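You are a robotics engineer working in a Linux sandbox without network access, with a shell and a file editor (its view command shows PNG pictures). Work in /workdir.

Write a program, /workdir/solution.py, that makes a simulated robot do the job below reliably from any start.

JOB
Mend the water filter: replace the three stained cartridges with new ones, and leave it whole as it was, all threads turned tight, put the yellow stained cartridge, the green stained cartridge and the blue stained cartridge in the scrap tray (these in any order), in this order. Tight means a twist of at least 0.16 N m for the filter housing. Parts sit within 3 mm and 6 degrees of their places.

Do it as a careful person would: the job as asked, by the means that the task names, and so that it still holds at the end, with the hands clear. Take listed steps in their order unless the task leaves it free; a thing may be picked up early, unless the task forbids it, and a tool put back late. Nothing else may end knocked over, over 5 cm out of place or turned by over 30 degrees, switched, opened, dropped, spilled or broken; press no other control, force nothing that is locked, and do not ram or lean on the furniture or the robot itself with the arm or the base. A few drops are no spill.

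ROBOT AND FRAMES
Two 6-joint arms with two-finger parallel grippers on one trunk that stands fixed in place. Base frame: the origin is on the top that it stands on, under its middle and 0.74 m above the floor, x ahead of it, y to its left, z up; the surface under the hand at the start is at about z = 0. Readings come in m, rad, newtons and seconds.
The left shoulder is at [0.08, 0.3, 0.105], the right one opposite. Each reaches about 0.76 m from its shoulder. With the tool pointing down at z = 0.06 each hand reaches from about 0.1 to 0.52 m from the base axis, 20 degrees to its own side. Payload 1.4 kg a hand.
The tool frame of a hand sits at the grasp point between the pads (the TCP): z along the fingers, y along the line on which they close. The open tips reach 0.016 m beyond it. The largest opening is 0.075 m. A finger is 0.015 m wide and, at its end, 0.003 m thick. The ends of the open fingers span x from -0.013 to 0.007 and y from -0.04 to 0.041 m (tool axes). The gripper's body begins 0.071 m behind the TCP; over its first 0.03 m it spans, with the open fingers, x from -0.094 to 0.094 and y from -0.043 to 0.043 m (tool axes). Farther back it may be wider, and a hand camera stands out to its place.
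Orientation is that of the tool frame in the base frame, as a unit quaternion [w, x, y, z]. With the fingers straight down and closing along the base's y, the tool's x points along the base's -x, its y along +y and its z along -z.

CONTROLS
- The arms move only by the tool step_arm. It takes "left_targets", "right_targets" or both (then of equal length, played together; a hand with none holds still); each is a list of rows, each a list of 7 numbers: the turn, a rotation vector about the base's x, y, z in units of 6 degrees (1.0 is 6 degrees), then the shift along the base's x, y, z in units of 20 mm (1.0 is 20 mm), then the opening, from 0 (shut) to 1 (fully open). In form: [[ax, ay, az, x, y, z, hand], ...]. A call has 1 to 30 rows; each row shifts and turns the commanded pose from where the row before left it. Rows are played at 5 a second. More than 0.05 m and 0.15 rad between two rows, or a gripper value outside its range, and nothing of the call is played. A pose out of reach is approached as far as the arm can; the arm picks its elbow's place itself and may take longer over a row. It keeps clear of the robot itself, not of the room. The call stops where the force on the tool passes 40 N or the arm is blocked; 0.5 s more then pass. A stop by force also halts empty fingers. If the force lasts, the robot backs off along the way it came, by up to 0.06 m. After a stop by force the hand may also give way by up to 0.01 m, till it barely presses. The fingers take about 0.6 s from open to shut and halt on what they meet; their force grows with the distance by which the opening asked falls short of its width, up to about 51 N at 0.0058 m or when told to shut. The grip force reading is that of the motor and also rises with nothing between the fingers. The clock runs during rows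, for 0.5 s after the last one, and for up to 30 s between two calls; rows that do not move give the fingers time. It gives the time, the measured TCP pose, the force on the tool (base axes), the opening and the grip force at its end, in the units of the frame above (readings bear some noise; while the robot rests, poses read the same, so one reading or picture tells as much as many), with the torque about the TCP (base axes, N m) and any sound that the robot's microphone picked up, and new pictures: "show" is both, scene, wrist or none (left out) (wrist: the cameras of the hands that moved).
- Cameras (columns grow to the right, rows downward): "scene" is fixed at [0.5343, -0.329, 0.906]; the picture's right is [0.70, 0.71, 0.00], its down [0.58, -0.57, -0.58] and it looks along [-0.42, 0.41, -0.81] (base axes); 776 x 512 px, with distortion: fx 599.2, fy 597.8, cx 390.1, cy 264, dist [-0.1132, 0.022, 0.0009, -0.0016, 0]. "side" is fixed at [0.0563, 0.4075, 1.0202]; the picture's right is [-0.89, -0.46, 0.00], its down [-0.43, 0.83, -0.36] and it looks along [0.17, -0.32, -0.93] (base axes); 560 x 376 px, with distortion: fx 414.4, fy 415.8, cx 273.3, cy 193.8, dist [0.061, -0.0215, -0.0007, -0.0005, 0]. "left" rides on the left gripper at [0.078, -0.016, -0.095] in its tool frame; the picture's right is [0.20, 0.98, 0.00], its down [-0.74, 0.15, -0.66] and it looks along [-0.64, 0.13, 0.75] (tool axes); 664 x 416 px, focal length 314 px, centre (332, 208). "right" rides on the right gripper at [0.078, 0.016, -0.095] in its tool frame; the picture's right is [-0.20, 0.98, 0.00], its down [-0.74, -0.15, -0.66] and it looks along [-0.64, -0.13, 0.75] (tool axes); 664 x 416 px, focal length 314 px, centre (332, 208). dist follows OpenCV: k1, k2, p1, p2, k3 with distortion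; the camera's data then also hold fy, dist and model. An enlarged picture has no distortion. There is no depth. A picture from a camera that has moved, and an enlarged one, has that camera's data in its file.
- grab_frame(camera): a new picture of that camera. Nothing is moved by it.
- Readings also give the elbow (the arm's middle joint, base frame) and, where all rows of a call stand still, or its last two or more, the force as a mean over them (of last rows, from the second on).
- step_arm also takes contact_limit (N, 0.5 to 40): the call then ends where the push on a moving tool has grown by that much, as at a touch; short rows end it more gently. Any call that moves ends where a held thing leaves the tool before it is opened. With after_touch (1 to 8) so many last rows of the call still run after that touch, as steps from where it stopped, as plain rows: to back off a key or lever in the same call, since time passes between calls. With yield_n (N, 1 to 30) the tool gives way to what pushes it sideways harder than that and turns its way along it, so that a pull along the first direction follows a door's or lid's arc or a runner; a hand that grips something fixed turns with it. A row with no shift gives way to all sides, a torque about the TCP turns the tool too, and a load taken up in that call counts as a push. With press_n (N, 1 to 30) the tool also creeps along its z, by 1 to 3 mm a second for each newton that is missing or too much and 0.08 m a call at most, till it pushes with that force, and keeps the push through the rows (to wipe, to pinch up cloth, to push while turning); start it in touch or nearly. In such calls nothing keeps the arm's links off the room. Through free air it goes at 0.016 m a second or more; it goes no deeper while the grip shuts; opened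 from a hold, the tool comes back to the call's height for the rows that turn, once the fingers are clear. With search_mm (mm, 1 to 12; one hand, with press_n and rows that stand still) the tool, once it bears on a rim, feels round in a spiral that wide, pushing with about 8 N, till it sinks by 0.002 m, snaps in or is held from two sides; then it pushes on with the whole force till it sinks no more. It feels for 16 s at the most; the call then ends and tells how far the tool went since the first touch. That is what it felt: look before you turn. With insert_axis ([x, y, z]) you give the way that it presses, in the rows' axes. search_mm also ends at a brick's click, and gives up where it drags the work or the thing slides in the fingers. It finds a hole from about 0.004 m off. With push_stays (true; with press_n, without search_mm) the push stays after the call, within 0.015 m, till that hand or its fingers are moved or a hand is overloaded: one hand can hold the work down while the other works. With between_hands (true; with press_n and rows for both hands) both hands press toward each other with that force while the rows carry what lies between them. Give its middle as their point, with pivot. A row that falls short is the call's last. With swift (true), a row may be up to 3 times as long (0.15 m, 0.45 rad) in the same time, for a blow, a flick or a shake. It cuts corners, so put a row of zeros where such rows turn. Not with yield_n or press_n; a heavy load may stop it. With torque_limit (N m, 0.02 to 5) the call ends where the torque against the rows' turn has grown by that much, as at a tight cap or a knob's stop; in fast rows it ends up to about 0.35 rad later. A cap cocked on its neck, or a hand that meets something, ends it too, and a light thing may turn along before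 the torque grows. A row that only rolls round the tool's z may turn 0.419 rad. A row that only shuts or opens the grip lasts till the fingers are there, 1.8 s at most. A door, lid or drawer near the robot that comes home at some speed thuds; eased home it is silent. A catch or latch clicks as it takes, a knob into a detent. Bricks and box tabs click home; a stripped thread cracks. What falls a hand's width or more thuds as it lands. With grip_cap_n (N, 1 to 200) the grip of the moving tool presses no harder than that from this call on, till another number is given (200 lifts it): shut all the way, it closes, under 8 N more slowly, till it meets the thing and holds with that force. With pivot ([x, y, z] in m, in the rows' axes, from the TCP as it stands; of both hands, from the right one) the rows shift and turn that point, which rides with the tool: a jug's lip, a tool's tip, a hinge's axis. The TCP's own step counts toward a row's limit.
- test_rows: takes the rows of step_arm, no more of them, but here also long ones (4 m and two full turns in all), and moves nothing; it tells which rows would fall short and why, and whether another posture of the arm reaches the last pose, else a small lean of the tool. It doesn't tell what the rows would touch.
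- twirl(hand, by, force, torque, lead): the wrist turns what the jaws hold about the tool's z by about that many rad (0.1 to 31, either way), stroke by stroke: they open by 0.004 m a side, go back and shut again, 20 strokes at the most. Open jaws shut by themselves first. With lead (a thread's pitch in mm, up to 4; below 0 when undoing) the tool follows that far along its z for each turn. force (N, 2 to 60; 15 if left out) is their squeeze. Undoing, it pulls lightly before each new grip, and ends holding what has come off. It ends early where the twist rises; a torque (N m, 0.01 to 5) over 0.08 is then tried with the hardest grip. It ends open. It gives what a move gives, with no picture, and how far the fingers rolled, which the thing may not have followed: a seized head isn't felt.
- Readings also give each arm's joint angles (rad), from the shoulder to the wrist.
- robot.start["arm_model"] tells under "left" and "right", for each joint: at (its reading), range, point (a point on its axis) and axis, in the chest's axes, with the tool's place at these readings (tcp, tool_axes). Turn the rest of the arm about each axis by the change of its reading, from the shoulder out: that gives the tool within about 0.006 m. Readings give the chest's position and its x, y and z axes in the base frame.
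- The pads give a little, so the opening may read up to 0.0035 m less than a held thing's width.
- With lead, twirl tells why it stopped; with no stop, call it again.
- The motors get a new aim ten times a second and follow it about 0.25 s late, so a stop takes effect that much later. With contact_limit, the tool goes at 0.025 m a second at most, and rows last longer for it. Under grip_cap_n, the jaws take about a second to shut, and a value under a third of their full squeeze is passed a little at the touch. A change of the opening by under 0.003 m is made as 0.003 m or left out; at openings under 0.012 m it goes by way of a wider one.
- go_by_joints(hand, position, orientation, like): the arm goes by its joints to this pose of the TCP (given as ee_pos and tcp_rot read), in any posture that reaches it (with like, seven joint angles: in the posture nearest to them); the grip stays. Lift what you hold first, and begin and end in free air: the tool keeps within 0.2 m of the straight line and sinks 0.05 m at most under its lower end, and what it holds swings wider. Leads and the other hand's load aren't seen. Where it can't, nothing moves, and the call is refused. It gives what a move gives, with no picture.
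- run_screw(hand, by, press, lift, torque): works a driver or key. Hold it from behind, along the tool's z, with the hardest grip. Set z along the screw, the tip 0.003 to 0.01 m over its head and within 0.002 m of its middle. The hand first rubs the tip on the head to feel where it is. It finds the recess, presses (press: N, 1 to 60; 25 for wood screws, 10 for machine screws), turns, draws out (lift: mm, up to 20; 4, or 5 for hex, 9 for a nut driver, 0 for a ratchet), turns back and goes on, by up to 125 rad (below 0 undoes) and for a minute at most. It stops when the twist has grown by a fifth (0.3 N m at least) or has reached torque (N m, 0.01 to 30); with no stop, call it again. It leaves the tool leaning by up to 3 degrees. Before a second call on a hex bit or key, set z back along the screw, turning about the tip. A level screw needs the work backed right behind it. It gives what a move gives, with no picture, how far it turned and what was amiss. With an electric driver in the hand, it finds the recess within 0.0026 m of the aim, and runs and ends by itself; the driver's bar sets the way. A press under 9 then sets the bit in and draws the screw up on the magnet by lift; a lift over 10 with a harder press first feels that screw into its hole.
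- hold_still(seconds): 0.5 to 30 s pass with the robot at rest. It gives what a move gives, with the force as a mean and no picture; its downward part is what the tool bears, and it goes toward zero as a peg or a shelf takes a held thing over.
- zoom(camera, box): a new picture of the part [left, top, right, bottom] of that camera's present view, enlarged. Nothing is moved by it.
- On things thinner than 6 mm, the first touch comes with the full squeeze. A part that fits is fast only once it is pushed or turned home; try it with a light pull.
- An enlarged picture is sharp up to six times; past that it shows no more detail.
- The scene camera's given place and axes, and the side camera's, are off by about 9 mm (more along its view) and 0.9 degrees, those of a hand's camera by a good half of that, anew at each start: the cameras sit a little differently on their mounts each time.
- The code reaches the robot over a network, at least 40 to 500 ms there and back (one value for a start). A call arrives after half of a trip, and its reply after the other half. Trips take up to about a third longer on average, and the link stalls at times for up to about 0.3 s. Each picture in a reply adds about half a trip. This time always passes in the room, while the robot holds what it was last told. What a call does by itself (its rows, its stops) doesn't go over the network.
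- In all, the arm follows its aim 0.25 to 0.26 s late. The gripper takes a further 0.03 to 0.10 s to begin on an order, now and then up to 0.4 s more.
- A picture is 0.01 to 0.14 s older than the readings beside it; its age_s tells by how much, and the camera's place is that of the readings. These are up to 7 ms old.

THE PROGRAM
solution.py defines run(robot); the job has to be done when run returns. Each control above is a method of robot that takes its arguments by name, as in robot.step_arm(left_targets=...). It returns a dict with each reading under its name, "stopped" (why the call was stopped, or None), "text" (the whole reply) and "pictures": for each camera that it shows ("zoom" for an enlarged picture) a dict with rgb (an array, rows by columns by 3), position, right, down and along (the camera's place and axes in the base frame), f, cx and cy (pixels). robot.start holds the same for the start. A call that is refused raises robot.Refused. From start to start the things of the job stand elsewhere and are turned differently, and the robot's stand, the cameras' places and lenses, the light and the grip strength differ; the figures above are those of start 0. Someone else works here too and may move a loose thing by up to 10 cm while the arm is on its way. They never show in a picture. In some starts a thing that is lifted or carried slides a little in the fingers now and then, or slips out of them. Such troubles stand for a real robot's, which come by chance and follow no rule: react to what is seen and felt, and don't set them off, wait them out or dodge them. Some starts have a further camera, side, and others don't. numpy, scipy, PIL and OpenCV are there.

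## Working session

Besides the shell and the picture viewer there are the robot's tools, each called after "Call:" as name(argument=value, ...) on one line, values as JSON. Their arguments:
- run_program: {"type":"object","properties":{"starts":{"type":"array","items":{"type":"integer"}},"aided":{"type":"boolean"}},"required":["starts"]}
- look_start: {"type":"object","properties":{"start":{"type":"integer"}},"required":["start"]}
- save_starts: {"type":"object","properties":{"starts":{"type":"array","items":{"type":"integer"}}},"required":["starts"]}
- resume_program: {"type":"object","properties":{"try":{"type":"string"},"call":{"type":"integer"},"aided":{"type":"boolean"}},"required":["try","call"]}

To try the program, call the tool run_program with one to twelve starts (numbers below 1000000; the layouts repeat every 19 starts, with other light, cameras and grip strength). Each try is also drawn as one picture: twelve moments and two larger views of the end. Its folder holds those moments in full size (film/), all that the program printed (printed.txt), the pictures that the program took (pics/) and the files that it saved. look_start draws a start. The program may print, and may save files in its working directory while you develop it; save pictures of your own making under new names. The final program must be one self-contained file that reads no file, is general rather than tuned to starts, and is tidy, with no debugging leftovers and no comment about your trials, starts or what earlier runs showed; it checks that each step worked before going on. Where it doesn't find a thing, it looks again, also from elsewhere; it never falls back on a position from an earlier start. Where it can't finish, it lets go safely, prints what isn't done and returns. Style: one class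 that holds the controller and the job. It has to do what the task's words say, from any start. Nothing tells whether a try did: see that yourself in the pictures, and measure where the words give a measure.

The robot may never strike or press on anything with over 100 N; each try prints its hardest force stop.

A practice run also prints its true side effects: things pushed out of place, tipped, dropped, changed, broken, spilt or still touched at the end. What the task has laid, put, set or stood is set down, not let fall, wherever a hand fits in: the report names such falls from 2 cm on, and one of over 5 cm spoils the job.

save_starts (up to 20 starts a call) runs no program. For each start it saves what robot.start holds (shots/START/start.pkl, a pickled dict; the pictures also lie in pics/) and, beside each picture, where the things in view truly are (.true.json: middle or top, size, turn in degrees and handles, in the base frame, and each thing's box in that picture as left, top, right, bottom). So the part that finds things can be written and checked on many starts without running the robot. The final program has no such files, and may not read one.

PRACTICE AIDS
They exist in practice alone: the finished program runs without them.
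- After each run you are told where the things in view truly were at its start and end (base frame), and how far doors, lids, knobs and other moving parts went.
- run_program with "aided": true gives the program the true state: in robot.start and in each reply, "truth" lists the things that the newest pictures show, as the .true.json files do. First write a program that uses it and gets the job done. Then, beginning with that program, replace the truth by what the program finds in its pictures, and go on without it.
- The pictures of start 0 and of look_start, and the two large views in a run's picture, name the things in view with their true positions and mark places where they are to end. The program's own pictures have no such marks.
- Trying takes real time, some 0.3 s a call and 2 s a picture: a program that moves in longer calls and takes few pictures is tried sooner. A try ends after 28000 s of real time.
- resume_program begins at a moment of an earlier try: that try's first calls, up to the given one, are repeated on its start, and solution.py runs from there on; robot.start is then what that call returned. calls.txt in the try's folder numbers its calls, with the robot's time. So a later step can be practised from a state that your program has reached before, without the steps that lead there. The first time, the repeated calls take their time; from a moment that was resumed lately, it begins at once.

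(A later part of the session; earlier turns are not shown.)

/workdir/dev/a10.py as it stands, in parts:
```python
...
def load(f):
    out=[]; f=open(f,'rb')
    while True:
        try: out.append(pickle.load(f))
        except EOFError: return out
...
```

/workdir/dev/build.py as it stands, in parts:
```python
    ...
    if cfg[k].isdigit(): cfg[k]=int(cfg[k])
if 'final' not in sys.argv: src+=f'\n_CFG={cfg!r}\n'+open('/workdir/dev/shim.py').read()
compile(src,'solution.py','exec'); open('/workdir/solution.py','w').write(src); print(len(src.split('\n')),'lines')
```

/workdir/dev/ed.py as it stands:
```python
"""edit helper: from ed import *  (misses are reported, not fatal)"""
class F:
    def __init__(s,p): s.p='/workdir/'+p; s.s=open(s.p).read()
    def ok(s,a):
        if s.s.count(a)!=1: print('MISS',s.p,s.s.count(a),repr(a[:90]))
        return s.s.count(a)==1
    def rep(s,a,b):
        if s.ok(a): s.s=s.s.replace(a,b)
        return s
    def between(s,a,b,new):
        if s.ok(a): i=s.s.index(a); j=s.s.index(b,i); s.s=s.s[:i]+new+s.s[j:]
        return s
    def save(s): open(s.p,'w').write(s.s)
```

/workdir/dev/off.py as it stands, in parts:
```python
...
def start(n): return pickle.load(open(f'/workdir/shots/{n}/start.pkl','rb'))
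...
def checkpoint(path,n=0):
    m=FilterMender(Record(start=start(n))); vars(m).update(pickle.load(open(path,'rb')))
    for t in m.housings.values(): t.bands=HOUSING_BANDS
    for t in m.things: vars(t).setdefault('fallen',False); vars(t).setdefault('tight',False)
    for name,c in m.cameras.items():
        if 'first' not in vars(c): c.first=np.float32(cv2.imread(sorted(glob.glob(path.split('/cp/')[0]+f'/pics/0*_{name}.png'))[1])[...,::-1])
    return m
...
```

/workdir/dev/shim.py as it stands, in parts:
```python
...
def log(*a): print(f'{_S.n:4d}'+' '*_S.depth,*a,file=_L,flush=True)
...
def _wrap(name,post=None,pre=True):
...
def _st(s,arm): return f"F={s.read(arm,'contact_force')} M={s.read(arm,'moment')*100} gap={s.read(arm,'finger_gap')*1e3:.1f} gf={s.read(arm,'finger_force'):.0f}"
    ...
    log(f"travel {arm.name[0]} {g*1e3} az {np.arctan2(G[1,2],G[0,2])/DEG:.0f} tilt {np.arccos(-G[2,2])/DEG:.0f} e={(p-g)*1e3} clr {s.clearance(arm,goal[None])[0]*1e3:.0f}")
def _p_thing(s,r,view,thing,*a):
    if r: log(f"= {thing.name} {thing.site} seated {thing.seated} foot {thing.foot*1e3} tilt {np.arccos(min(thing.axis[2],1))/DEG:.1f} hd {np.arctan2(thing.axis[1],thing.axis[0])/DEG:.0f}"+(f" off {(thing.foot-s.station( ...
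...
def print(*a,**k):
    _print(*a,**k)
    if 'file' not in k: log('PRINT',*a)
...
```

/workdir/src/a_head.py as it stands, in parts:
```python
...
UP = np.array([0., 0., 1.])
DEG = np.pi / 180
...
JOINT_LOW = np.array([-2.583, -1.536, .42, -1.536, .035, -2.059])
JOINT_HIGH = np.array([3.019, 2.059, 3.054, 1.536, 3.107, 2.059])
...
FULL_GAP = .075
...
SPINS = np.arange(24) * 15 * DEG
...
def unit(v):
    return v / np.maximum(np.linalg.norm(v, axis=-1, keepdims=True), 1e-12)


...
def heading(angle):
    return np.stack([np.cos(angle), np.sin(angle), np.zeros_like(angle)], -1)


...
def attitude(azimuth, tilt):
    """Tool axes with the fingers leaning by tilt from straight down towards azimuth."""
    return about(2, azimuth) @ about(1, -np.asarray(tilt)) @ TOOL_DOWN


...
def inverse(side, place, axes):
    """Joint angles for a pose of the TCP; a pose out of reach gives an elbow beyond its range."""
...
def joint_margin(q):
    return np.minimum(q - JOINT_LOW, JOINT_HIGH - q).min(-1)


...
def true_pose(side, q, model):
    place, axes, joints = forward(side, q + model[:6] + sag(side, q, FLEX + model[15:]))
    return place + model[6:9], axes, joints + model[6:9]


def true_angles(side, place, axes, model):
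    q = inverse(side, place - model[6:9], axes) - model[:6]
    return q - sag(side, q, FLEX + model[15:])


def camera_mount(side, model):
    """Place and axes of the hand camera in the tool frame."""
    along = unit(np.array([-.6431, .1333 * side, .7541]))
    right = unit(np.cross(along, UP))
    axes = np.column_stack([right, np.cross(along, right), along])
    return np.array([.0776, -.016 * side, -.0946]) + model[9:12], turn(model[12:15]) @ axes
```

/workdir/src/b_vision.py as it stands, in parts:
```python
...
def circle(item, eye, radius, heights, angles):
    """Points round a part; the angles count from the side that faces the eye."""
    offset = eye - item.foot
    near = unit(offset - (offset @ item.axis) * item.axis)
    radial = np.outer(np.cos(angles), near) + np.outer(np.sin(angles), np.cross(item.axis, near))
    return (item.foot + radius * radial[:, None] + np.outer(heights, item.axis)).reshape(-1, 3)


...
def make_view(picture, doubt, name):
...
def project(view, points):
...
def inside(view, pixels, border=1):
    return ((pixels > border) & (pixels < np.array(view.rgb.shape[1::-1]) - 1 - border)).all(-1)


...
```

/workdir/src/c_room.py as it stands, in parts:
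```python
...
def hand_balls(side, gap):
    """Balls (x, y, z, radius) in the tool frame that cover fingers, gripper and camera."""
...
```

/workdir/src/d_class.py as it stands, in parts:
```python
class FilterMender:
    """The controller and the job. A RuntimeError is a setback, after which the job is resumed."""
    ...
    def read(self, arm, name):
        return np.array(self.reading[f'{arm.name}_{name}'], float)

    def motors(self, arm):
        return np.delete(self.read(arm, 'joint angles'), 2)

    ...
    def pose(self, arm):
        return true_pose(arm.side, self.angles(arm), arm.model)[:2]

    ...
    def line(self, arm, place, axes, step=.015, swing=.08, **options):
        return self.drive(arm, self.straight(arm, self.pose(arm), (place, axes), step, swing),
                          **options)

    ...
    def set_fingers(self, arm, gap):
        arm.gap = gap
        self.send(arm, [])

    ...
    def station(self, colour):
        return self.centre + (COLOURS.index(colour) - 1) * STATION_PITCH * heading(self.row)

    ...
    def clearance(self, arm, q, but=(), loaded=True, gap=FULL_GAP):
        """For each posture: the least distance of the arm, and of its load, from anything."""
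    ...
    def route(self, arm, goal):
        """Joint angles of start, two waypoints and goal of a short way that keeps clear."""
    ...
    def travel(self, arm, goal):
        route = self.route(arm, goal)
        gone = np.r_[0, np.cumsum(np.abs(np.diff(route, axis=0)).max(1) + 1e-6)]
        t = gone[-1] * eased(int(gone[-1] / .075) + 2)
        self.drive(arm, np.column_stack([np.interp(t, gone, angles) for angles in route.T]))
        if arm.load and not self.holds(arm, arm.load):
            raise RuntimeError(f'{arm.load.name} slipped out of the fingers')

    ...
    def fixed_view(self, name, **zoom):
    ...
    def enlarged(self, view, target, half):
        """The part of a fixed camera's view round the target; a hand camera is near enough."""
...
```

```bash
cd /workdir && sed -n 4,18p runs/026_start15/log.txt | cut -c1-150; grep -n "^ *38[89]\|^ *39[012]" runs/026_start15/log.txt | cut -c1-200; head -3 runs/026_start15/calls.txt | cut -c1-200;  awk '$1>=387 && $1<=392' runs/026_start15/calls.txt | cut -c1-300; grep -v "fit n" runs/027_start14/log.txt | cut -c1-170 | grep -n "travel\|plan\|PRINT\|!!\|findings\|^ *[0-9]* >" | head -50
```

```text
 347  travel l [156.  508.2 230.2] az 66 tilt 25 e=[-6.   3.8 -0.9] clr 87
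 350  fit n1 w0 edges 29 share 0.27 score 0.99 d=[ 1.  -0.2  3.2] cam [-0.1  0.1 -0.5] [-0.   0.1  0. ]
 350  fit n1 w0 edges 36 share 0.32 score 0.46 d=[ 1.6 -2.2 -0.8] cam [-0.   0.  -0.2] [-0.  0.  0.]
 350  fit n1 w1 edges 34 share 0.31 score 0.98 d=[1.5 0.3 3.6] cam [-0.1  0.1 -0.3] [-0.  0.  0.]
 350  fit n1 w1 edges 47 share 0.41 score 0.54 d=[ 4.  -3.1 -1.9] cam [-0.2  0.1 -0.4] [-0.   0.1  0. ]
 351  fit n1 w0 edges 10 share 0.09 score 0.33 d=[-0.9 -0.1 -0. ] cam [0.  0.  0.1] [ 0. -0. -0.]
 351  fit n1 w1 edges 9 share 0.08 score 0.33 d=[-0.9 -0.2 -0. ] cam [0.  0.  0.1] [ 0. -0. -0.]
 352  fit n1 w0 edges 12 share 0.11 score 0.86 d=[-2.6  1.9  0.1] cam [ 0.1 -0.1 -0.3] [-0.  0. -0.]
 352  fit n1 w1 edges 20 share 0.18 score 0.29 d=[  6.4 -11.6  -0. ] cam [-0.3  0.5  0.1] [0.  0.  0.1]
 353  fit n1 w0 edges 10 share 0.09 score 0.82 d=[-2.1 -4.5  1.4] cam [ 0.   0.1 -0.2] [-0.  0.  0.]
 353  fit n1 w0 edges 17 share 0.15 score 0.81 d=[-0.5 -1.2 -1.3] cam [0.1 0.1 0. ] [ 0. -0.  0.]
 353  fit n1 w1 edges 13 share 0.11 score 0.85 d=[-2.2 -4.9  1. ] cam [ 0.   0.2 -0.4] [-0.  0.  0.]
 353  fit n1 w1 edges 11 share 0.10 score 0.87 d=[-4.2 -0.1  4.7] cam [ 0.2  0.1 -0.6] [-0.1  0.  -0. ]
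 354  fit n1 w0 edges 17 share 0.15 score 0.67 d=[ 0.9 -1.9 -4.2] cam [ 0.1  0.1 -0.2] [-0.  0. -0.]
 354  fit n1 w0 edges 15 share 0.13 score 0.46 d=[-4.6 -0.3  1.2] cam [ 0.1  0.  -0. ] [-0.  0. -0.]
88: 388     fit n1 w0 edges 85 share 0.78 score 1.00 d=[ 0.6 -0.8  1.8] cam [-0.  0. -0.] [0. 0. 0.]
89: 388     fit n1 w0 edges 62 share 0.57 score 1.00 d=[ 2.2 -3.2 -1. ] cam [-0.  0. -0.] [0. 0. 0.]
90: 388     findings [(0.78, [249.0, 127.0, 30.0])]
91: 388     = the housing of the green station table seated False foot [219.8  75.3  29.7] tilt 90.1 hd 60 TRUE [251. 127.  29.] tilt 90 yaw -30.0 d=[-2.  -0.5  0.6]
92: 388    = the housing of the green station table seated False foot [219.8  75.3  29.7] tilt 90.1 hd 60 TRUE [251. 127.  29.] tilt 90 yaw -30.0 d=[-2.  -0.5  0.6]
93: 389   travel l [271.8 166.5  90.5] az -120 tilt 20 e=[-19.6 -33.6  33.2] clr 20
94: 390    fit n1 w0 edges 81 share 0.70 score 0.96 d=[0.5 2.4 0. ] cam [-0.  -0.2  0.8] [ 0. -0. -0.]
95: 390   = check [0.5 2.4 0. ]  TRUE [251. 127.  29.] tilt 90 yaw -30.0 d=[-1.4  2.   0.6]
96: 392   line l [272.4 168.9  35.5] e=[ 0.1  0.5 -0.2] er=[ 0.2 -0.3 -0. ] F=[-0.2 -0.5  2.5] M=[ 9. 10.  4.] gap=74.9 gf=0
1 0.9 s go_by_joints
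2 3.2 s step_arm
3 4.0 s go_by_joints
387 849.1 s step_arm
388 849.4 s grab_frame
389 853.7 s step_arm
390 853.9 s grab_frame
391 857.4 s step_arm
392 859.7 s step_arm
3: 178 > find_things
4: 180  travel r [ 150.2 -502.6  226.4] az -66 tilt 24 e=[0.3 1.  4.8] clr -15
5: 187  findings [(0.81, [306.0, 205.0, 27.0]), (0.71, [303.0, 206.0, 28.0]), (0, None), (0, None), (0, None)]
8: 188   travel l [248.4 278.  141. ] az -64 tilt 16 e=[ 1.8  5.5 -0.4] clr 81
9: 189    findings [(0.59, [305.0, 206.0, 31.0])]
13: 189 > stand_up the housing of the blue station
14: 191  = plan (0.03,left,part[105.   0.   6.],part[275. 150.   0.])
15: 191  = plan (0.12,left,part[13.  0.  6.],part[166. 150.  29.])
18: 192    travel l [228.7 208.8 148.1] az -15 tilt 22 e=[0.8 0.5 0.9] clr 48
19: 193     findings [(0.77, [303.0, 209.0, 28.0])]
22: 194   travel l [269.8 240.9  89.2] az 44 tilt 15 e=[ 2.5 -2.3  0.4] clr 20
28: 202   travel l [177.2 150.   95.8] az 179 tilt 0 e=[0.5 1.3 1. ] clr 53
36: 209     travel l [157.4 134.1 146.3] az -16 tilt 9 e=[0.6 1.8 0.8] clr 44
37: 210      findings [(0.69, [224.0, 145.0, 27.0])]
41: 210 > stand_up the housing of the blue station
42: 212  = plan (0.40,left,part[96.6  0.  41.6],part[225. 150.   0.])
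45: 213    travel l [182.3 158.1 153. ] az -11 tilt 5 e=[2.1 0.6 0. ] clr 74
46: 214     findings [(0.75, [223.0, 147.0, 27.0])]
49: 215   travel l [269.1 148.9  88.2] az -144 tilt 25 e=[2.  0.7 0.4] clr 19
55: 221   travel l [222.3 154.6 165.6] az -60 tilt 70 e=[-1.9  2.2 -3.1] clr 27
63: 228     travel l [145.1 178.6 157.6] az -33 tilt 33 e=[3.1 3.2 2.7] clr 21
64: 229      findings [(0.68, [225.0, 149.0, 57.0])]
68: 229 > transfer the housing of the blue station station
69: 229  = plan (0.74,right,part[52.5  0.  90.9],part[209.7 -72.4  40.3])
72: 231    travel l [146.1 512.7 227.5] az 65 tilt 27 e=[ 6.6  5.7 -1.8] clr 87
73: 233    travel r [202.9  97.9 153.4] az 70 tilt 17 e=[-0.8 -0.2 -0.6] clr 37
74: 234     findings [(0.9, [225.0, 149.0, 60.0])]
77: 235   travel r [225.3 148.9 160.5] az 79 tilt 30 e=[0.3 0.3 1.8] clr 30
83: 240   travel r [ 205.1 -189.4  214.1] az 37 tilt 28 e=[-3.7 -1.9  0.4] clr 23
86: 242   travel r [205.7 -74.7 240.7] az 60 tilt 30 e=[ 0.3 -0.2 -6.6] clr 12
104: 256     travel r [181.4 -93.8 190.1] az 56 tilt 18 e=[-1.1  0.9 -0.5] clr 20
108: 257 > tighten the housing of the blue station
110: 258   travel r [147.9 -68.  203.5] az 52 tilt 17 e=[ 0.  -0.3  0.8] clr 30
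113: 260  travel r [207.  -70.3 189.9] az 60 tilt 20 e=[ 0.5 -0.2  0.3] clr 19
146: 293    !! step_arm stopped in row 23 (right hand): the torque grew by the amount asked; the commanded pose is now the measured one ['stopped in row 23 (right hand): the 
152: 300   travel r [ 177.8 -118.6  208.8] az 52 tilt 19 e=[1.5 0.1 4. ] clr 25
156: 303 travel r [ 150.2 -502.6  226.4] az -66 tilt 24 e=[ 2.2 -3.4  1.1] clr -15
157: 303 PRINT Not done: the new green cartridge is not in the filter; the new yellow cartridge is not in the filter; the blue stained cartridge is not in the scrap tray; the
```

View /workdir/runs/026_start15/film.png

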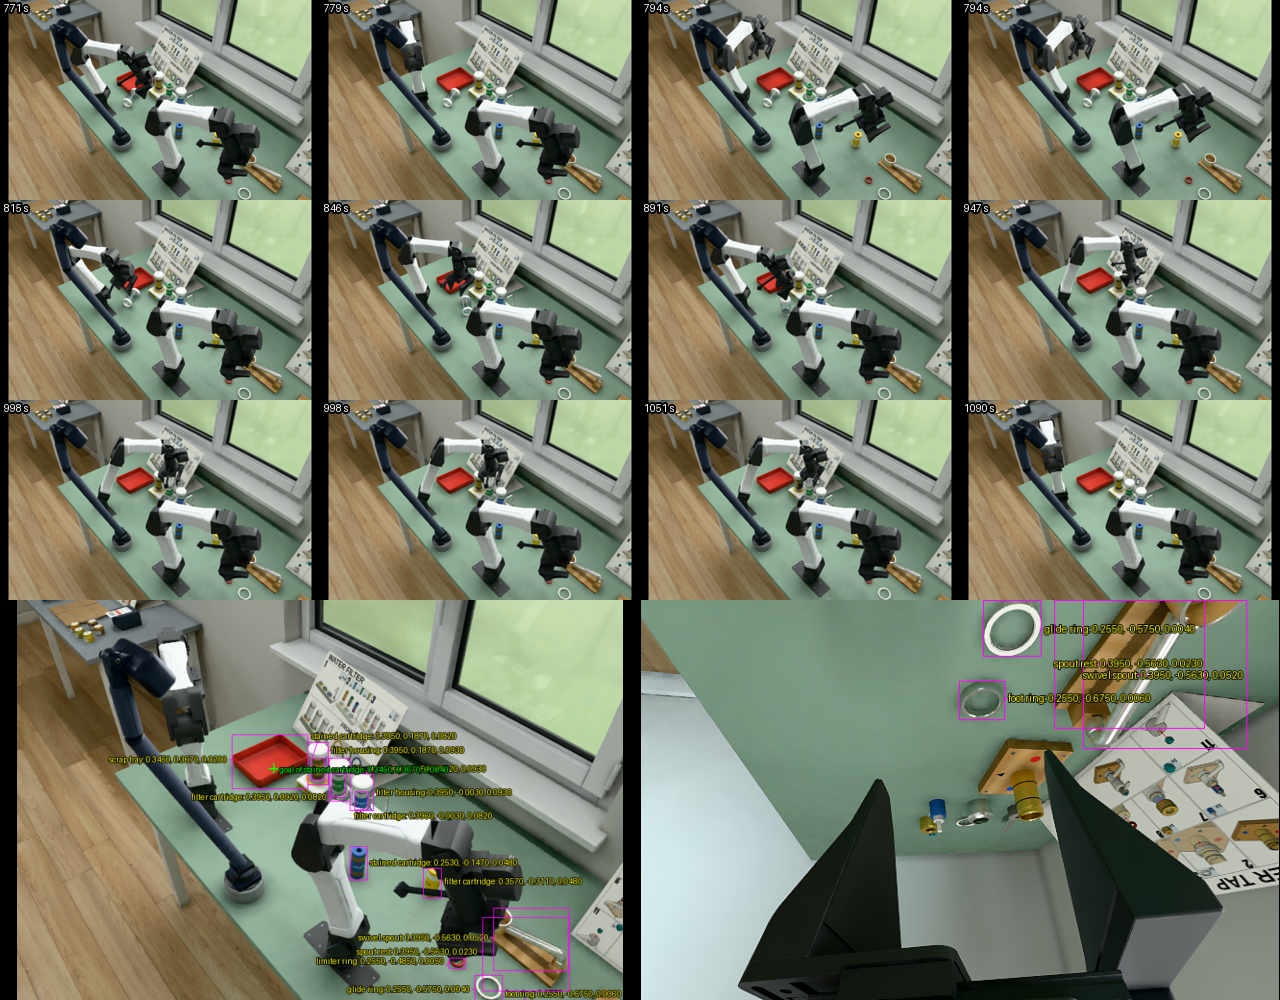

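```bash
cd /workdir && ls runs/026_start15/pics | grep left.json | head -12; sed -n 133,203p src/a_head.py; grep -h "travel" runs/022_start*/log.txt | python -c "
import sys,re,numpy as np
E=[(np.linalg.norm(np.array(re.search(r'e=\[(.*?)\]',l).group(1).split(),float)),l.strip()) for l in sys.stdin]
E.sort(reverse=True); print(len(E)); [print(l) for e,l in E[:8]]"
```

```text
416_left.json
420_left.json
422_left.json
427_left.json
434_left.json
438_left.json
440_left.json
446_left.json
453_left.json
455_left.json
458_left.json
463_left.json
def arm_base(side):
    return np.array([.06, side * .3, .105])


def forward(side, q):
    """TCP, tool axes and the places of shoulder, elbow and both wrist joints."""
    axes = about(2, -side * q[..., 0])
    joints = [arm_base(side) + axes @ [.02, 0, 0]]
    for angle, link in ((q[..., 1], [0, 0, .264]), (q[..., 2] - np.pi / 2, [.245, 0, .06]),
                        (q[..., 3] - np.pi / 2, [0, 0, -.074])):
        axes = axes @ about(1, angle)
        joints.append(joints[-1] + axes @ link)
    axes = axes @ about(0, side * (q[..., 4] - np.pi / 2)) @ about(2, side * q[..., 5])
    return joints[-1] + axes @ WRIST_TO_TCP, axes @ TOOL_DOWN, np.stack(joints, -2)


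def inverse(side, place, axes):
    """Joint angles for a pose of the TCP; a pose out of reach gives an elbow beyond its range."""
    axes = axes @ TOOL_DOWN
    wrist = place - axes @ WRIST_TO_TCP - arm_base(side)
    yaw = np.arctan2(wrist[..., 1], wrist[..., 0])
    local = about(2, -yaw) @ axes
    pitch = np.arctan2(local[..., 0, 2], local[..., 2, 2])
    lean = -np.arcsin(np.clip(local[..., 1, 2], -1, 1))
    roll = np.arctan2(local[..., 1, 0], local[..., 1, 1])
    out = np.hypot(wrist[..., 0], wrist[..., 1]) - .02 + .074 * np.sin(pitch)
    high = wrist[..., 2] + .074 * np.cos(pitch)
    upper, fore = .264, np.hypot(.245, .06)
    cosine = (out ** 2 + high ** 2 - upper ** 2 - fore ** 2) / (2 * upper * fore)
    bend = np.arccos(np.clip(cosine, -1, 1))
    shoulder = np.arctan2(out, high) - np.arctan2(fore * np.sin(bend), upper + fore * np.cos(bend))
    elbow = np.where(cosine < .98, bend + np.arctan2(.06, .245), -1)
    return np.stack([-side * yaw, shoulder, elbow, pitch + np.pi - shoulder - elbow,
                     np.pi / 2 + side * lean, side * roll], -1)


def joint_margin(q):
    return np.minimum(q - JOINT_LOW, JOINT_HIGH - q).min(-1)


def sag(side, q, flex):
    """How far the three pitch joints give under the weight of the links beyond them."""
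    _, axes, joints = forward(side, q)
    outward = heading(-side * q[..., 0])
    reach = (joints * outward[..., None, :]).sum(-1)
    hand = reach[..., 3] + .07 * (axes[..., 2] * outward).sum(-1)
    give = np.zeros(q.shape)
    mass, moment = 1.1, .4 * reach[..., 3] + .7 * hand
    for link, weight in ((2, .4), (1, 1.), (0, 1.3)):
        mass += weight
        moment = moment + weight * (reach[..., link] + reach[..., link + 1]) / 2
        give[..., link + 1] = flex[link] * 9.8 * (moment - mass * reach[..., link])
    return give


def true_pose(side, q, model):
    place, axes, joints = forward(side, q + model[:6] + sag(side, q, FLEX + model[15:]))
    return place + model[6:9], axes, joints + model[6:9]


def true_angles(side, place, axes, model):
    q = inverse(side, place - model[6:9], axes) - model[:6]
    return q - sag(side, q, FLEX + model[15:])


def camera_mount(side, model):
    """Place and axes of the hand camera in the tool frame."""
    along = unit(np.array([-.6431, .1333 * side, .7541]))
    right = unit(np.cross(along, UP))
    axes = np.column_stack([right, np.cross(along, right), along])
    return np.array([.0776, -.016 * side, -.0946]) + model[9:12], turn(model[12:15]) @ axes
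1170
279   travel l [ 350.7 -109.3  165.4] az -60 tilt 24 e=[ 3.4 -1.4 33.6] clr 29
182   travel l [ 349.6 -109.9  165.9] az -60 tilt 24 e=[-24.7   2.5   0.3] clr 30
233   travel l [ 349.2 -108.7  166.1] az -60 tilt 23 e=[-19.   12.8  -2. ] clr 31
305    travel l [175.8  98.9 130.4] az -45 tilt 48 e=[  0.6   6.8 -18.2] clr 41
159  travel l [ 16.2 503.4 224.1] az 104 tilt 22 e=[-3.6  6.5 16.1] clr 76
539   travel l [361.  221.  185.6] az -46 tilt 23 e=[ -3.8   1.9 -16.2] clr 72
529    travel l [182.6  27.9 150.3] az -62 tilt 12 e=[-6.  12.9 -6.6] clr 21
510   travel r [362.2  55.2 170.2] az 60 tilt 26 e=[  2.5  -1.1 -15. ] clr 31
```

```bash
cd /workdir && cat > /tmp/t.py <<'EOF'
exec(open('/workdir/dev/off.py').read())
m=checkpoint('runs/026_start15/cp/384.pkl'); arm=m.arms[0]
eye,opt=camera_mount(1,np.zeros(18))
for n in (438,440):
    j=json.load(open(f'runs/026_start15/pics/{n}_left.json')); j=j.get('camera',j)
    R=np.column_stack([j[k] for k in('right','down','along')])@opt.T; p=np.array(j['position'])-R@eye
    q=inverse(1,p,R); print(n,p,q,j.get('age_s'),true_pose(1,q,arm.model)[0])
g=true_angles(1,np.array([.2718,.1665,.0905]),attitude(-120*DEG,20*DEG),arm.model); print(g,JOINT_LOW,JOINT_HIGH)
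g=true_angles(1,np.array([.2718,.1665,.0905]),attitude(60*DEG,-20*DEG),arm.model); print(g)
EOF
python /tmp/t.py; for r in runs/022_start*; do grep -H -B3 -A6 "travel l \[ 350.7 -109.3\|travel l \[ 349.6 -109.9" $r/log.txt | cut -c1-170; done
```

```text
438 [0.21 0.15 0.14] [ 0.79 -0.25  1.95  1.24  1.69  0.48] 0.097 [0.21 0.15 0.14]
440 [0.25 0.13 0.12] [ 0.24 -0.    2.01  1.23  1.05  1.03] 0.081 [0.25 0.13 0.12]
[ 0.5  -0.07  2.01  1.21  1.22 -1.65] [-2.58 -1.54  0.42 -1.54  0.04 -2.06] [3.02 2.06 3.05 1.54 3.11 2.06]
[0.18 0.04 2.02 1.2  1.24 1.16]
runs/022_start13/log.txt- 181   = load True grip [ 1.3  0.3 -1.8] tilt 24.3 0.2 TRUE [256. -37. 144.] tilt 2 yaw 142.0 d=[ 2.8 -4.2  0.6]
runs/022_start13/log.txt- 181    fit n5 w0 edges 203 share 0.89 score 0.99 d=[ 0.1 -1.3  0. ] cam [-0.   0.1  0.2] [ 0.1 -0.   0. ]
runs/022_start13/log.txt- 181   = filter True [349.3 -13.1  34. ] 89.7
runs/022_start13/log.txt: 182   travel l [ 349.6 -109.9  165.9] az -60 tilt 24 e=[-24.7   2.5   0.3] clr 30
runs/022_start13/log.txt- 186    line l [ 349.6 -109.9  130.9] e=[-29.6   5.2  17. ] er=[-0.9  4.7 -2.8] F=[-5.5 -2.6 15.1] M=[29. 17.  9.] gap=35.3 gf=29
runs/022_start13/log.txt- 187     fit n1 w0 edges 73 share 0.73 score 0.69 d=[-0.1  0.3 -0. ] cam [-0. -0.  0.] [-0.  0. -0.]
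runs/022_start13/log.txt- 187    = load True grip [ 1.3  0.3 -1.8] tilt 24.5 0.2 TRUE [ 317. -100.  124.] tilt 5 yaw 87.0 d=[ 6.1 -2.2 -0.7]
runs/022_start13/log.txt- 187     fit n3 w0 edges 20 share 0.69 score 1.00 d=[2.5 2.1 0. ] cam [-0.1 -0.1  0.2] [-0. -0. -0.]
runs/022_start13/log.txt- 187    = filter False [349.3 -13.1  34. ] 89.7
runs/022_start13/log.txt- 191    line l [ 349.6 -109.9  130.9] e=[-29.2   4.8  17.1] er=[-1.2  5.  -2.8] F=[-5.3 -3.  13.9] M=[30. 11.  6.] gap=35.3 gf=29
--
runs/022_start13/log.txt- 278   = load True grip [ 2.   0.  -2.7] tilt 24.2 -0.1 TRUE [272.  40. 155.] tilt 5 yaw 141.0 d=[ 3.2 -3.7 -1. ]
runs/022_start13/log.txt- 278    fit n5 w0 edges 180 share 0.90 score 0.98 d=[-2.   1.4  0. ] cam [ 0.1 -0.1  0.9] [-0.  -0.1 -0. ]
runs/022_start13/log.txt- 278   = filter True [349.4 -11.8  34. ] 89.9
runs/022_start13/log.txt: 279   travel l [ 350.7 -109.3  165.4] az -60 tilt 24 e=[ 3.4 -1.4 33.6] clr 29
runs/022_start13/log.txt- 283    line l [ 350.7 -109.4  130.4] e=[ 24.7 -36.4  65.6] er=[-11.7  -7.9  -0.1] F=[ 0.2 -0.7 18.7] M=[23. 22. 11.] gap=35.3 gf=27
runs/022_start13/log.txt- 284     fit n1 w0 edges 21 share 0.22 score 0.47 d=[-5.2  8.   1.7] cam [-0. -0. -0.] [ 0. -0. -0.]
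runs/022_start13/log.txt- 284     fit n1 w1 edges 66 share 0.88 score 1.00 d=[-14.3  24.3   0.9] cam [-0. -0. -0.] [-0. -0. -0.]
runs/022_start13/log.txt- 284    = load True grip [-1.1  0.2 -2.7] tilt 48.4 0.2 TRUE [ 360. -123.  177.] tilt 10 yaw 92.0 d=[ 3.4 -3.5 -4.8]
runs/022_start13/log.txt- 284     fit n3 w0 edges 0 share 0.00 score 0.00 d=[0. 0. 0.] cam [0. 0. 0.] [0. 0. 0.]
runs/022_start13/log.txt- 284    = filter False [349.4 -11.8  34. ] 89.9
```

```bash
cd /workdir/dev && cat > e33.py <<'EOF'
from ed import *
F('dev/shim.py').rep("""def _p_thing(""","""    if np.linalg.norm(p-g)>.02:
        with np.printoptions(precision=2): log('FAR',_st(s,arm),'q',s.motors(arm),'cmd',arm.command,'route',_S.route.tolist(),s.reading['text'][-300:])
_wrap('route',lambda s,r,*a:setattr(_S,'route',r.round(2)),0)
def _p_thing(""").save()
EOF
python e33.py; cd ..; python dev/build.py resume=026_start15@384 steps=1; cat dev/build.py | head -30; tail -3 runs/026_start15/calls.txt
```

```text
1960 lines
import sys,glob
src=''.join(open(f).read() for f in sorted(glob.glob('/workdir/src/*.py')))
cfg=dict(a.split('=') for a in sys.argv[1:] if '=' in a)
if 'resume' in cfg: cfg['resume']=','.join(p if p[0]=='/' else '/workdir/runs/%s/cp/%s.pkl'%tuple(p.split('@')) for p in cfg['resume'].split(','))
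for k in cfg:
    if cfg[k].isdigit(): cfg[k]=int(cfg[k])
if 'final' not in sys.argv: src+=f'\n_CFG={cfg!r}\n'+open('/workdir/dev/shim.py').read()
compile(src,'solution.py','exec'); open('/workdir/solution.py','w').write(src); print(len(src.split('\n')),'lines')
499 1083.9 s step_arm
500 1084.1 s grab_frame
501 1090.3 s step_arm
```

Call:
resume_program(try="026_start15", call=384, aided=true)

```text
start 15: the program ran to its end; ended at 889 s after 20 calls; force stops 0; side effects: none; picture: runs/028_start15/film.png
truly, at the start (base frame, m): filter cartridge middle [0.357, -0.311, 0.048], turned 134.0 degrees; filter cartridge middle [0.281, -0.319, 0.048], turned 117.0 degrees; filter cartridge middle [0.182, -0.075, 0.048], turned -156.0 degrees; filter housing middle [0.395, 0.187, 0.093], turned -90.0 degrees; filter housing middle [0.395, 0.092, 0.093], turned -90.0 degrees; filter housing middle [0.395, -0.003, 0.093], turned -90.0 degrees; stained cartridge middle [0.395, 0.187, 0.082], turned -90.0 degrees; stained cartridge middle [0.395, 0.092, 0.082], turned -90.0 degrees; stained cartridge middle [0.395, -0.003, 0.082], turned -90.0 degrees; filter scrap top [0.345, 0.365, 0.004], turned -90.0 degrees; scrap tray middle [0.345, 0.365, 0.02], turned -90.0 degrees; leaflet middle [0.596, 0.269, 0.133], turned -98.0 degrees; filter base middle [0.395, 0.065, 0.085], turned -90.0 degrees; limiter ring middle [0.255, -0.485, 0.005], turned -90.0 degrees; swivel spout middle [0.395, -0.563, 0.052], turned 0.0 degrees; spout rest middle [0.395, -0.563, 0.023], turned 0.0 degrees
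truly, at the end (base frame, m): filter cartridge middle [0.357, -0.311, 0.048], turned 134.0 degrees; filter cartridge middle [0.396, 0.092, 0.082], turned -176.0 degrees; filter cartridge middle [0.396, -0.003, 0.082], turned -152.0 degrees; filter housing middle [0.395, 0.187, 0.093], turned -90.0 degrees; filter housing middle [0.23, 0.101, 0.059], turned 148.0 degrees; filter housing middle [0.395, -0.003, 0.093], turned 61.0 degrees; stained cartridge middle [0.395, 0.187, 0.082], turned -90.0 degrees; stained cartridge middle [0.251, -0.02, 0.048], turned -77.0 degrees; stained cartridge middle [0.253, -0.147, 0.048], turned -104.0 degrees; filter scrap top [0.345, 0.367, 0.004], turned -91.0 degrees; limiter ring middle [0.255, -0.485, 0.005], turned -90.0 degrees; glide ring middle [0.255, -0.575, 0.004], turned -90.0 degrees; foot ring middle [0.255, -0.675, 0.006], turned -90.0 degrees; swivel spout middle [0.395, -0.563, 0.052], turned 0.0 degrees; scrap tray middle [0.345, 0.367, 0.02], turned -91.0 degrees; spout rest middle [0.395, -0.563, 0.023], turned 0.0 degrees
Not done: the new yellow cartridge is not in the filter; the housing of the green station is not tight; the blue stained cartridge is not in the scrap tray; the green stained cartridge is not in the scrap tray; the yellow stained cartridge is not in the scrap tray.
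```

```bash
cd /workdir && grep "travel\|FAR\|plan\|line " runs/028_start15/log.txt | cut -c1-700 | head -8; head -c 1200 runs/026_start15/pics/440_left.json
```

```text
 386  = plan (0.75,left,part[96.6  0.  41.6],part[225. 100.   0.])
 387    travel l [210.1 145.  142. ] az -14 tilt 13 e=[-0.2  0.2 -0.1] clr 72
 389   travel l [272.3 166.7  90.3] az -120 tilt 20 e=[-19.5 -33.6  33.9] clr 20
 389   FAR F=[-12.2 -12.7  14.6] M=[ 107. -207.  -78.] gap=74.9 gf=0 q [ 0.24 -0.01  2.01  1.22  1.06  1.04] cmd [0.17 0.06 2.04 1.17 1.22 1.19] route [[0.78, -0.24, 1.95, 1.24, 1.68, 0.48], [0.18, 0.04, 2.02, 1.2, 1.24, 1.17]] rce: 0.2
 392   line l [272.7 168.8  35.3] e=[0.7 0.2 0.1] er=[ 0.1 -0.2 -0.1] F=[ 0.  -0.9  3. ] M=[11.  9.  3.] gap=74.9 gf=0
 394   line l [272.4 166.7  95.3] e=[ 3.2 -1.5 -0.9] er=[0.3 0.2 1.1] F=[ 0.3  0.6 -3.1] M=[  1. -14.  -3.] gap=57.1 gf=20
 395   travel l [220.  102.9 165.7] az -30 tilt 70 e=[-1.7  2.4 -1. ] clr 60
 397   line l [221.4 106.2 121.5] e=[-3.8  4.4 -7.7] er=[1.1 1.4 0.4] F=[-3.1 -0.1  2.3] M=[9. 9. 7.] gap=57.1 gf=20
{"position": [0.2332, 0.1202, 0.2449], "right": [-0.8591, 0.5055, -0.0799], "down": [0.4842, 0.8534, 0.1932], "along": [0.1658, 0.1273, -0.978], "f": 313.8, "cx": 332.0, "cy": 208.0, "age_s": 0.081}
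```

View /workdir/runs/026_start15/pics/440_left.png

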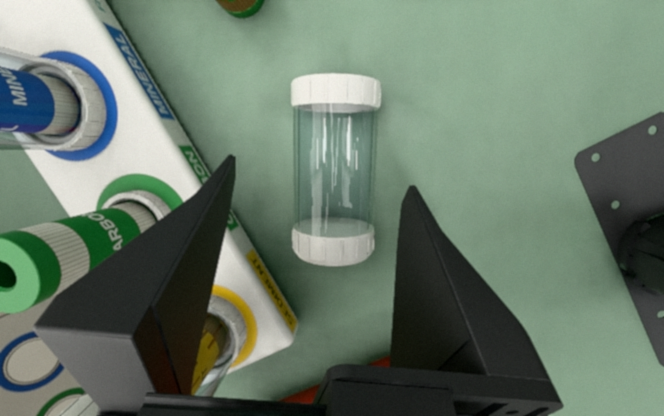

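```bash
cd /workdir && cat > /tmp/t.py <<'EOF'
exec(open('/workdir/dev/off.py').read())
m=checkpoint('runs/026_start15/cp/384.pkl'); arm=m.arms[0]
q=np.array([0.24,-0.005,2.01,1.225,1.055,1.035]); p,R,J=true_pose(1,q,arm.model)
print(p,R)
F=np.array([-12.2,-12.7,14.6]);M=np.array([1.07,-2.07,-.78])
for s in (0,-.03,-.05,-.07,-.09): c=p+np.cross(F,M)/(F@F)+s*unit(F); print(c*1e3,(c-p)@R*1e3)
top=m.station('yellow')+.116*UP+.029*heading(SPINS[6:19]); print((top-p)@R*1e3)
print(m.clearance(arm,q[None]))
EOF
python /tmp/t.py; python - <<'EOF'
import cv2,glob,numpy as np
fs=sorted(glob.glob('/workdir/runs/026_start15/film/*'));print(fs)
EOF
```

```text
[0.25 0.13 0.12] [[-0.6  -0.78 -0.19]
 [-0.65  0.61 -0.46]
 [ 0.47 -0.15 -0.87]]
[329.14 145.36 196.97] [-18.69 -63.59 -84.46]
[345.14 162.02 177.82] [-48.08 -62.94 -78.44]
[355.81 173.12 165.05] [-67.67 -62.51 -74.43]
[366.48 184.23 152.29] [-87.26 -62.07 -70.43]
[377.14 195.33 139.53] [-106.84  -61.64  -66.42]
[[-126.05  -62.81  -88.65]
 [-120.9   -57.58  -86.77]
 [-114.83  -53.92  -84.12]
 [-108.24  -52.08  -80.88]
 [-101.59  -52.18  -77.26]
 [ -95.33  -54.21  -73.52]
 [ -89.88  -58.03  -69.91]
 [ -85.62  -63.39  -66.68]
 [ -82.84  -69.92  -64.05]
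 [ -81.73  -77.17  -62.19]
 [ -82.35  -84.65  -61.23]
 [ -84.68  -91.86  -61.24]
 [ -88.55  -98.29  -62.22]]
[0.03]
['/workdir/runs/026_start15/film/00_771s.png', '/workdir/runs/026_start15/film/01_779s.png', '/workdir/runs/026_start15/film/02_794s.png', '/workdir/runs/026_start15/film/03_794s.png', '/workdir/runs/026_start15/film/04_815s.png', '/workdir/runs/026_start15/film/05_846s.png', '/workdir/runs/026_start15/film/06_891s.png', '/workdir/runs/026_start15/film/07_947s.png', '/workdir/runs/026_start15/film/08_998s.png', '/workdir/runs/026_start15/film/09_998s.png', '/workdir/runs/026_start15/film/10_1051s.png', '/workdir/runs/026_start15/film/11_1090s.png']
```

```bash
cd /workdir && cat > /tmp/t.py <<'EOF'
exec(open('/workdir/dev/off.py').read())
ims=[]
for n in (0,3,5,8):
  s=start(n)
  m=FilterMender(Record(start=s))
  for cam in ('scene','side'):
    if cam not in s['pictures']: continue
    v=make_view(s['pictures'][cam],0,cam)
    for arm in m.arms:
        p,R=m.pose(arm); c=project(v,p-.07*R[:,2])
        if not inside(v,c,40): continue
        k=4; im=cv2.resize(cv2.cvtColor(np.uint8(np.clip(255*(v.rgb/255)**.6,0,255)),cv2.COLOR_RGB2BGR),None,fx=k,fy=k,interpolation=cv2.INTER_CUBIC)
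        for b in hand_balls(arm.side,FULL_GAP):
            P=p+R@b[:3]; q=project(v,P)*k; cv2.circle(im,tuple(int(x) for x in q),int(b[3]*k*v.focal[0]/np.linalg.norm(P-v.eye)),(0,255,255),1)
        box=np.array(list(product((-.094,.094),(-.043,.043),(-.071,-.101))))
        Q=project(v,p+box@R.T)*k
        for i in range(8):
            for j in range(i):
                if bin(i^j).count('1')==1: cv2.line(im,tuple(int(x) for x in Q[i]),tuple(int(x) for x in Q[j]),(0,0,255),1)
        im=cv2.copyMakeBorder(im,400,400,400,400,0); x,y=(c*k+400).astype(int); ims.append(im[y-350:y+350,x-350:x+350])
print(len(ims)); ims=ims[:4]
cv2.imwrite('/tmp/m.png',np.vstack([np.hstack(ims[:2]),np.hstack(ims[2:4])]))
EOF
python /tmp/t.py
```

```text
13
```

View /tmp/m.png

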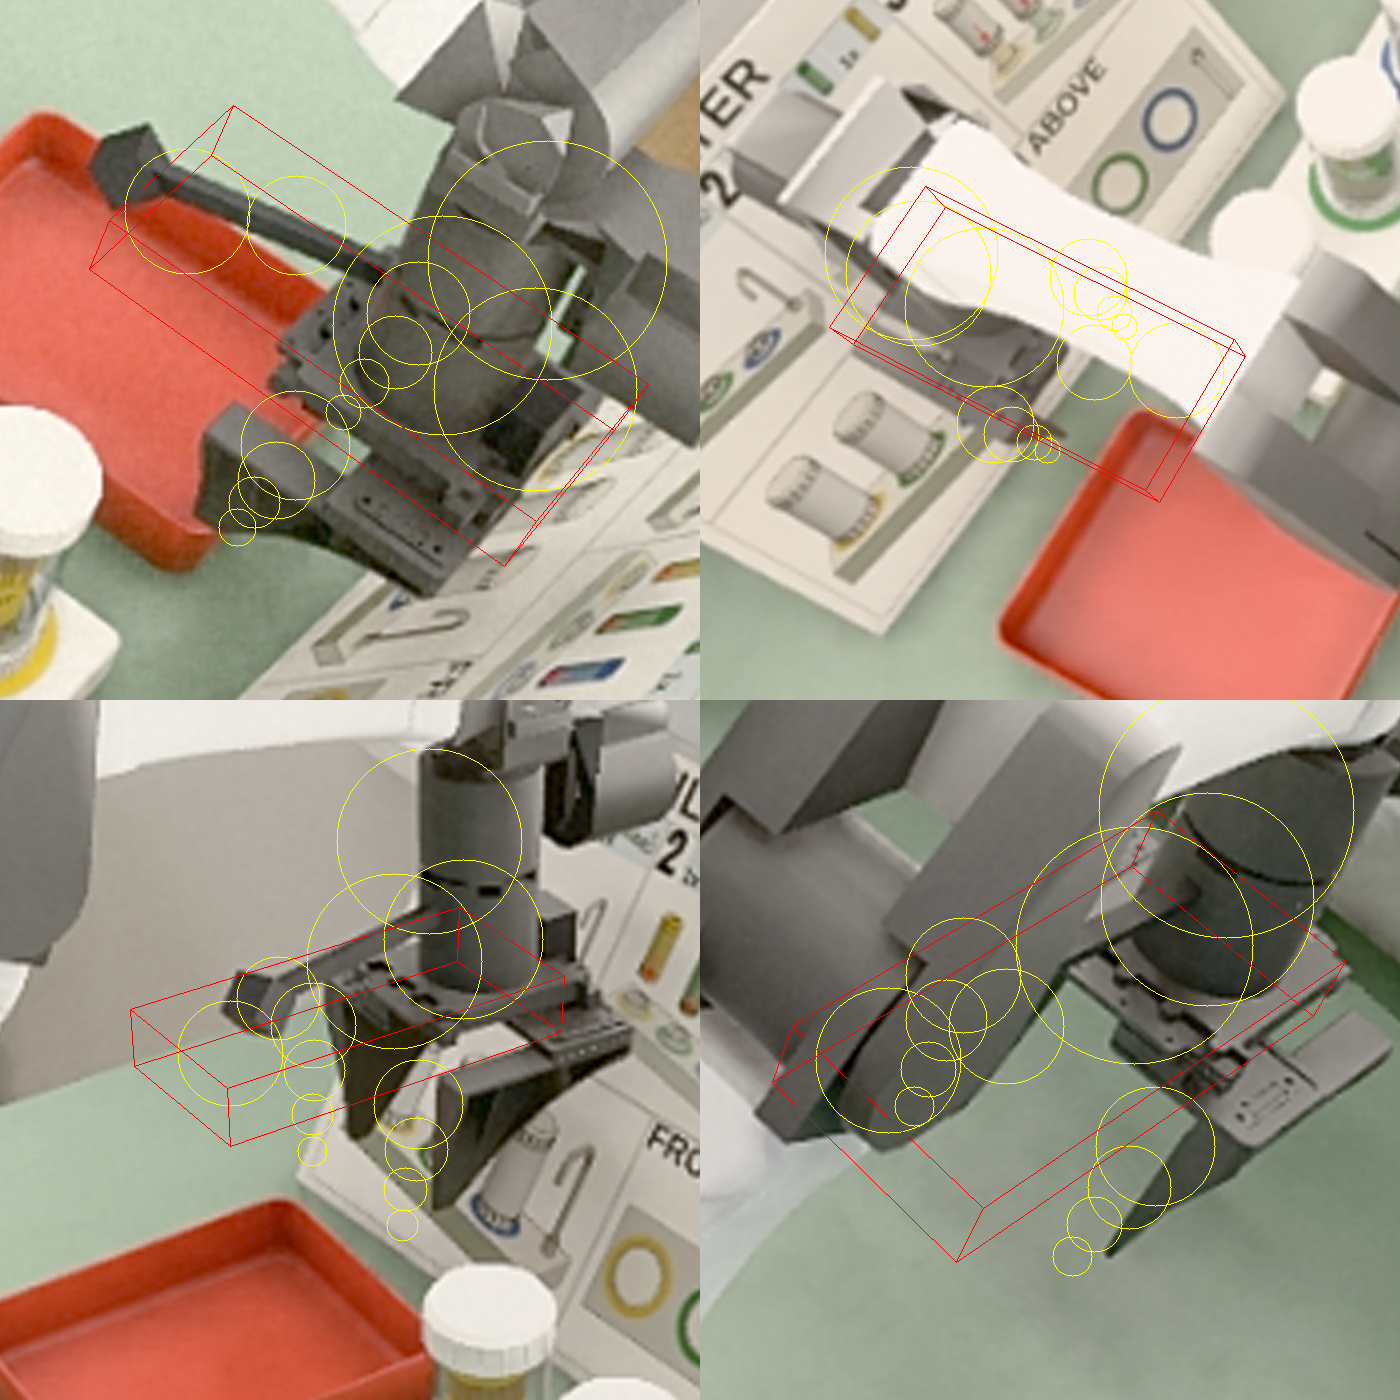

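```bash
cd /workdir && cat > dev/h5.py <<'EOF'
import pickle
arm=m.arms[0]; out=[]
m.set_fingers(arm,FULL_GAP)
for az,tilt,pl in ((-60,40,[.25,.1,.22]),(-150,-35,[.25,.12,.17]),(-60,75,[.27,.05,.25]),(20,30,[.25,.2,.22]),(-110,30,[.25,.1,.22])):
    q=true_angles(arm.side,np.array(pl),attitude(az*DEG,tilt*DEG),arm.model)
    log(az,tilt,q,joint_margin(q))
    if joint_margin(q)<.03: continue
    try: m.travel(arm,q)
    except RuntimeError as e: log(e); continue
    p,R=m.pose(arm)
    for name in m.cameras:
        v=m.enlarged(m.fixed_view(name),p+R@[-.03,0,-.07],.14)
        out.append((dict(vars(v),rgb=np.uint8(v.rgb),blinds=[]),p,R,arm.side,m.read(arm,'finger_gap')))
pickle.dump(out,open('hand.pkl','wb'))
EOF
python dev/build.py resume=026_start15@384 hook=/workdir/dev/h5.py draw=0
```

```text
1960 lines
```

Call:
resume_program(try="026_start15", call=384, aided=false)

```text
start 15: the program ran to its end; ended at 872 s after 21 calls; force stops 0; side effects: none; picture: runs/029_start15/film.png
truly, at the start (base frame, m): filter cartridge middle [0.357, -0.311, 0.048], turned 134.0 degrees; filter cartridge middle [0.281, -0.319, 0.048], turned 117.0 degrees; filter cartridge middle [0.182, -0.075, 0.048], turned -156.0 degrees; filter housing middle [0.395, 0.187, 0.093], turned -90.0 degrees; filter housing middle [0.395, 0.092, 0.093], turned -90.0 degrees; filter housing middle [0.395, -0.003, 0.093], turned -90.0 degrees; stained cartridge middle [0.395, 0.187, 0.082], turned -90.0 degrees; stained cartridge middle [0.395, 0.092, 0.082], turned -90.0 degrees; stained cartridge middle [0.395, -0.003, 0.082], turned -90.0 degrees; filter scrap top [0.345, 0.365, 0.004], turned -90.0 degrees; scrap tray middle [0.345, 0.365, 0.02],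 turned -90.0 degrees; leaflet middle [0.596, 0.269, 0.133], turned -98.0 degrees; filter base middle [0.395, 0.065, 0.085], turned -90.0 degrees; limiter ring middle [0.255, -0.485, 0.005], turned -90.0 degrees; swivel spout middle [0.395, -0.563, 0.052], turned 0.0 degrees; spout rest middle [0.395, -0.563, 0.023], turned 0.0 degrees
truly, at the end (base frame, m): filter cartridge middle [0.357, -0.311, 0.048], turned 134.0 degrees; filter cartridge middle [0.396, 0.092, 0.082], turned -176.0 degrees; filter cartridge middle [0.396, -0.003, 0.082], turned -152.0 degrees; filter housing middle [0.395, 0.187, 0.093], turned -90.0 degrees; filter housing middle [0.251, 0.127, 0.029], turned -30.0 degrees; filter housing middle [0.395, -0.003, 0.093], turned 61.0 degrees; stained cartridge middle [0.395, 0.187, 0.082], turned -90.0 degrees; stained cartridge middle [0.251, -0.02, 0.048], turned -77.0 degrees; stained cartridge middle [0.253, -0.147, 0.048], turned -104.0 degrees; filter scrap top [0.345, 0.367, 0.004], turned -91.0 degrees; limiter ring middle [0.255, -0.485, 0.005], turned -90.0 degrees; glide ring middle [0.255, -0.575, 0.004], turned -90.0 degrees; filter base middle [0.395, 0.065, 0.085], turned -90.0 degrees; scrap tray middle [0.345, 0.367, 0.02], turned -91.0 degrees; foot ring middle [0.255, -0.675, 0.006], turned -90.0 degrees; swivel spout middle [0.395, -0.563, 0.052], turned 0.0 degrees
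```

```bash
cd /workdir && cat > dev/t_hand.py <<'EOF'
exec(open('/workdir/dev/off.py').read())
D=pickle.load(open('runs/029_start15/hand.pkl','rb')); ims=[]
for v,p,R,side,gap in D:
    v=Record(**v); im=cv2.cvtColor(np.uint8(255*(v.rgb/255)**.55),cv2.COLOR_RGB2BGR)
    k=512/im.shape[0]; im=cv2.resize(im,None,fx=k,fy=k)
    for b in hand_balls(side,gap):
        P=p+R@b[:3]; q=project(v,P)*k; cv2.circle(im,tuple(int(x) for x in q),int(b[3]*k*v.focal[0]/np.linalg.norm(P-v.eye)),(0,255,255),1)
    for s in (-1,1):
        for P in ([.01,s*.062,-.062],[-.095,s*.062,-.062],[-.095,s*.038,-.062],[.0065,s*.039,.016]):
            cv2.circle(im,tuple(int(x) for x in project(v,p+R@P)*k),3,(0,0,255),-1)
    w=im.shape[1]//2; ims.append(im[:,w-256:w+256])
print(len(ims)); ims+=[0*ims[0]]*9
cv2.imwrite('/tmp/m.png',np.vstack([np.hstack(ims[i:i+3]) for i in (0,3,6)]))
EOF
python dev/t_hand.py; cat runs/029_start15/log.txt | cut -c1-150
```

```text
8
   0 /workdir/runs/026_start15/cp/384.pkl
 385 -60 40 [ 0.7 -0.4  1.9  1.   1.4 -0.3] 0.5443160628501312
 386 travel l [250. 100. 220.] az -60 tilt 40 e=[-0.6  0.7  0.7] clr 110
 390 -150 -35 [ 1.3 -0.   1.9  1.4  2.2 -1.4] 0.11533390345875039
 391 travel l [250. 120. 170.] az 30 tilt 35 e=[-0.4  0.3 -1.4] clr 77
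 395 -60 75 [ 0.7 -0.6  2.3  0.2  1.2 -0.1] 0.7586753209250672
 396 travel l [270.  50. 250.] az -60 tilt 75 e=[-1.   0.5  4. ] clr 117
 400 20 30 [ 0.7 -0.3  1.7  1.4  2.   0.9] 0.0939239264518319
 401 travel l [250. 200. 220.] az 20 tilt 30 e=[ 1.2 -0.6  0.4] clr 107
 405 -110 30 [ 0.6 -0.   1.5  1.5  1.1 -1.3] 0.009860640095943562
```

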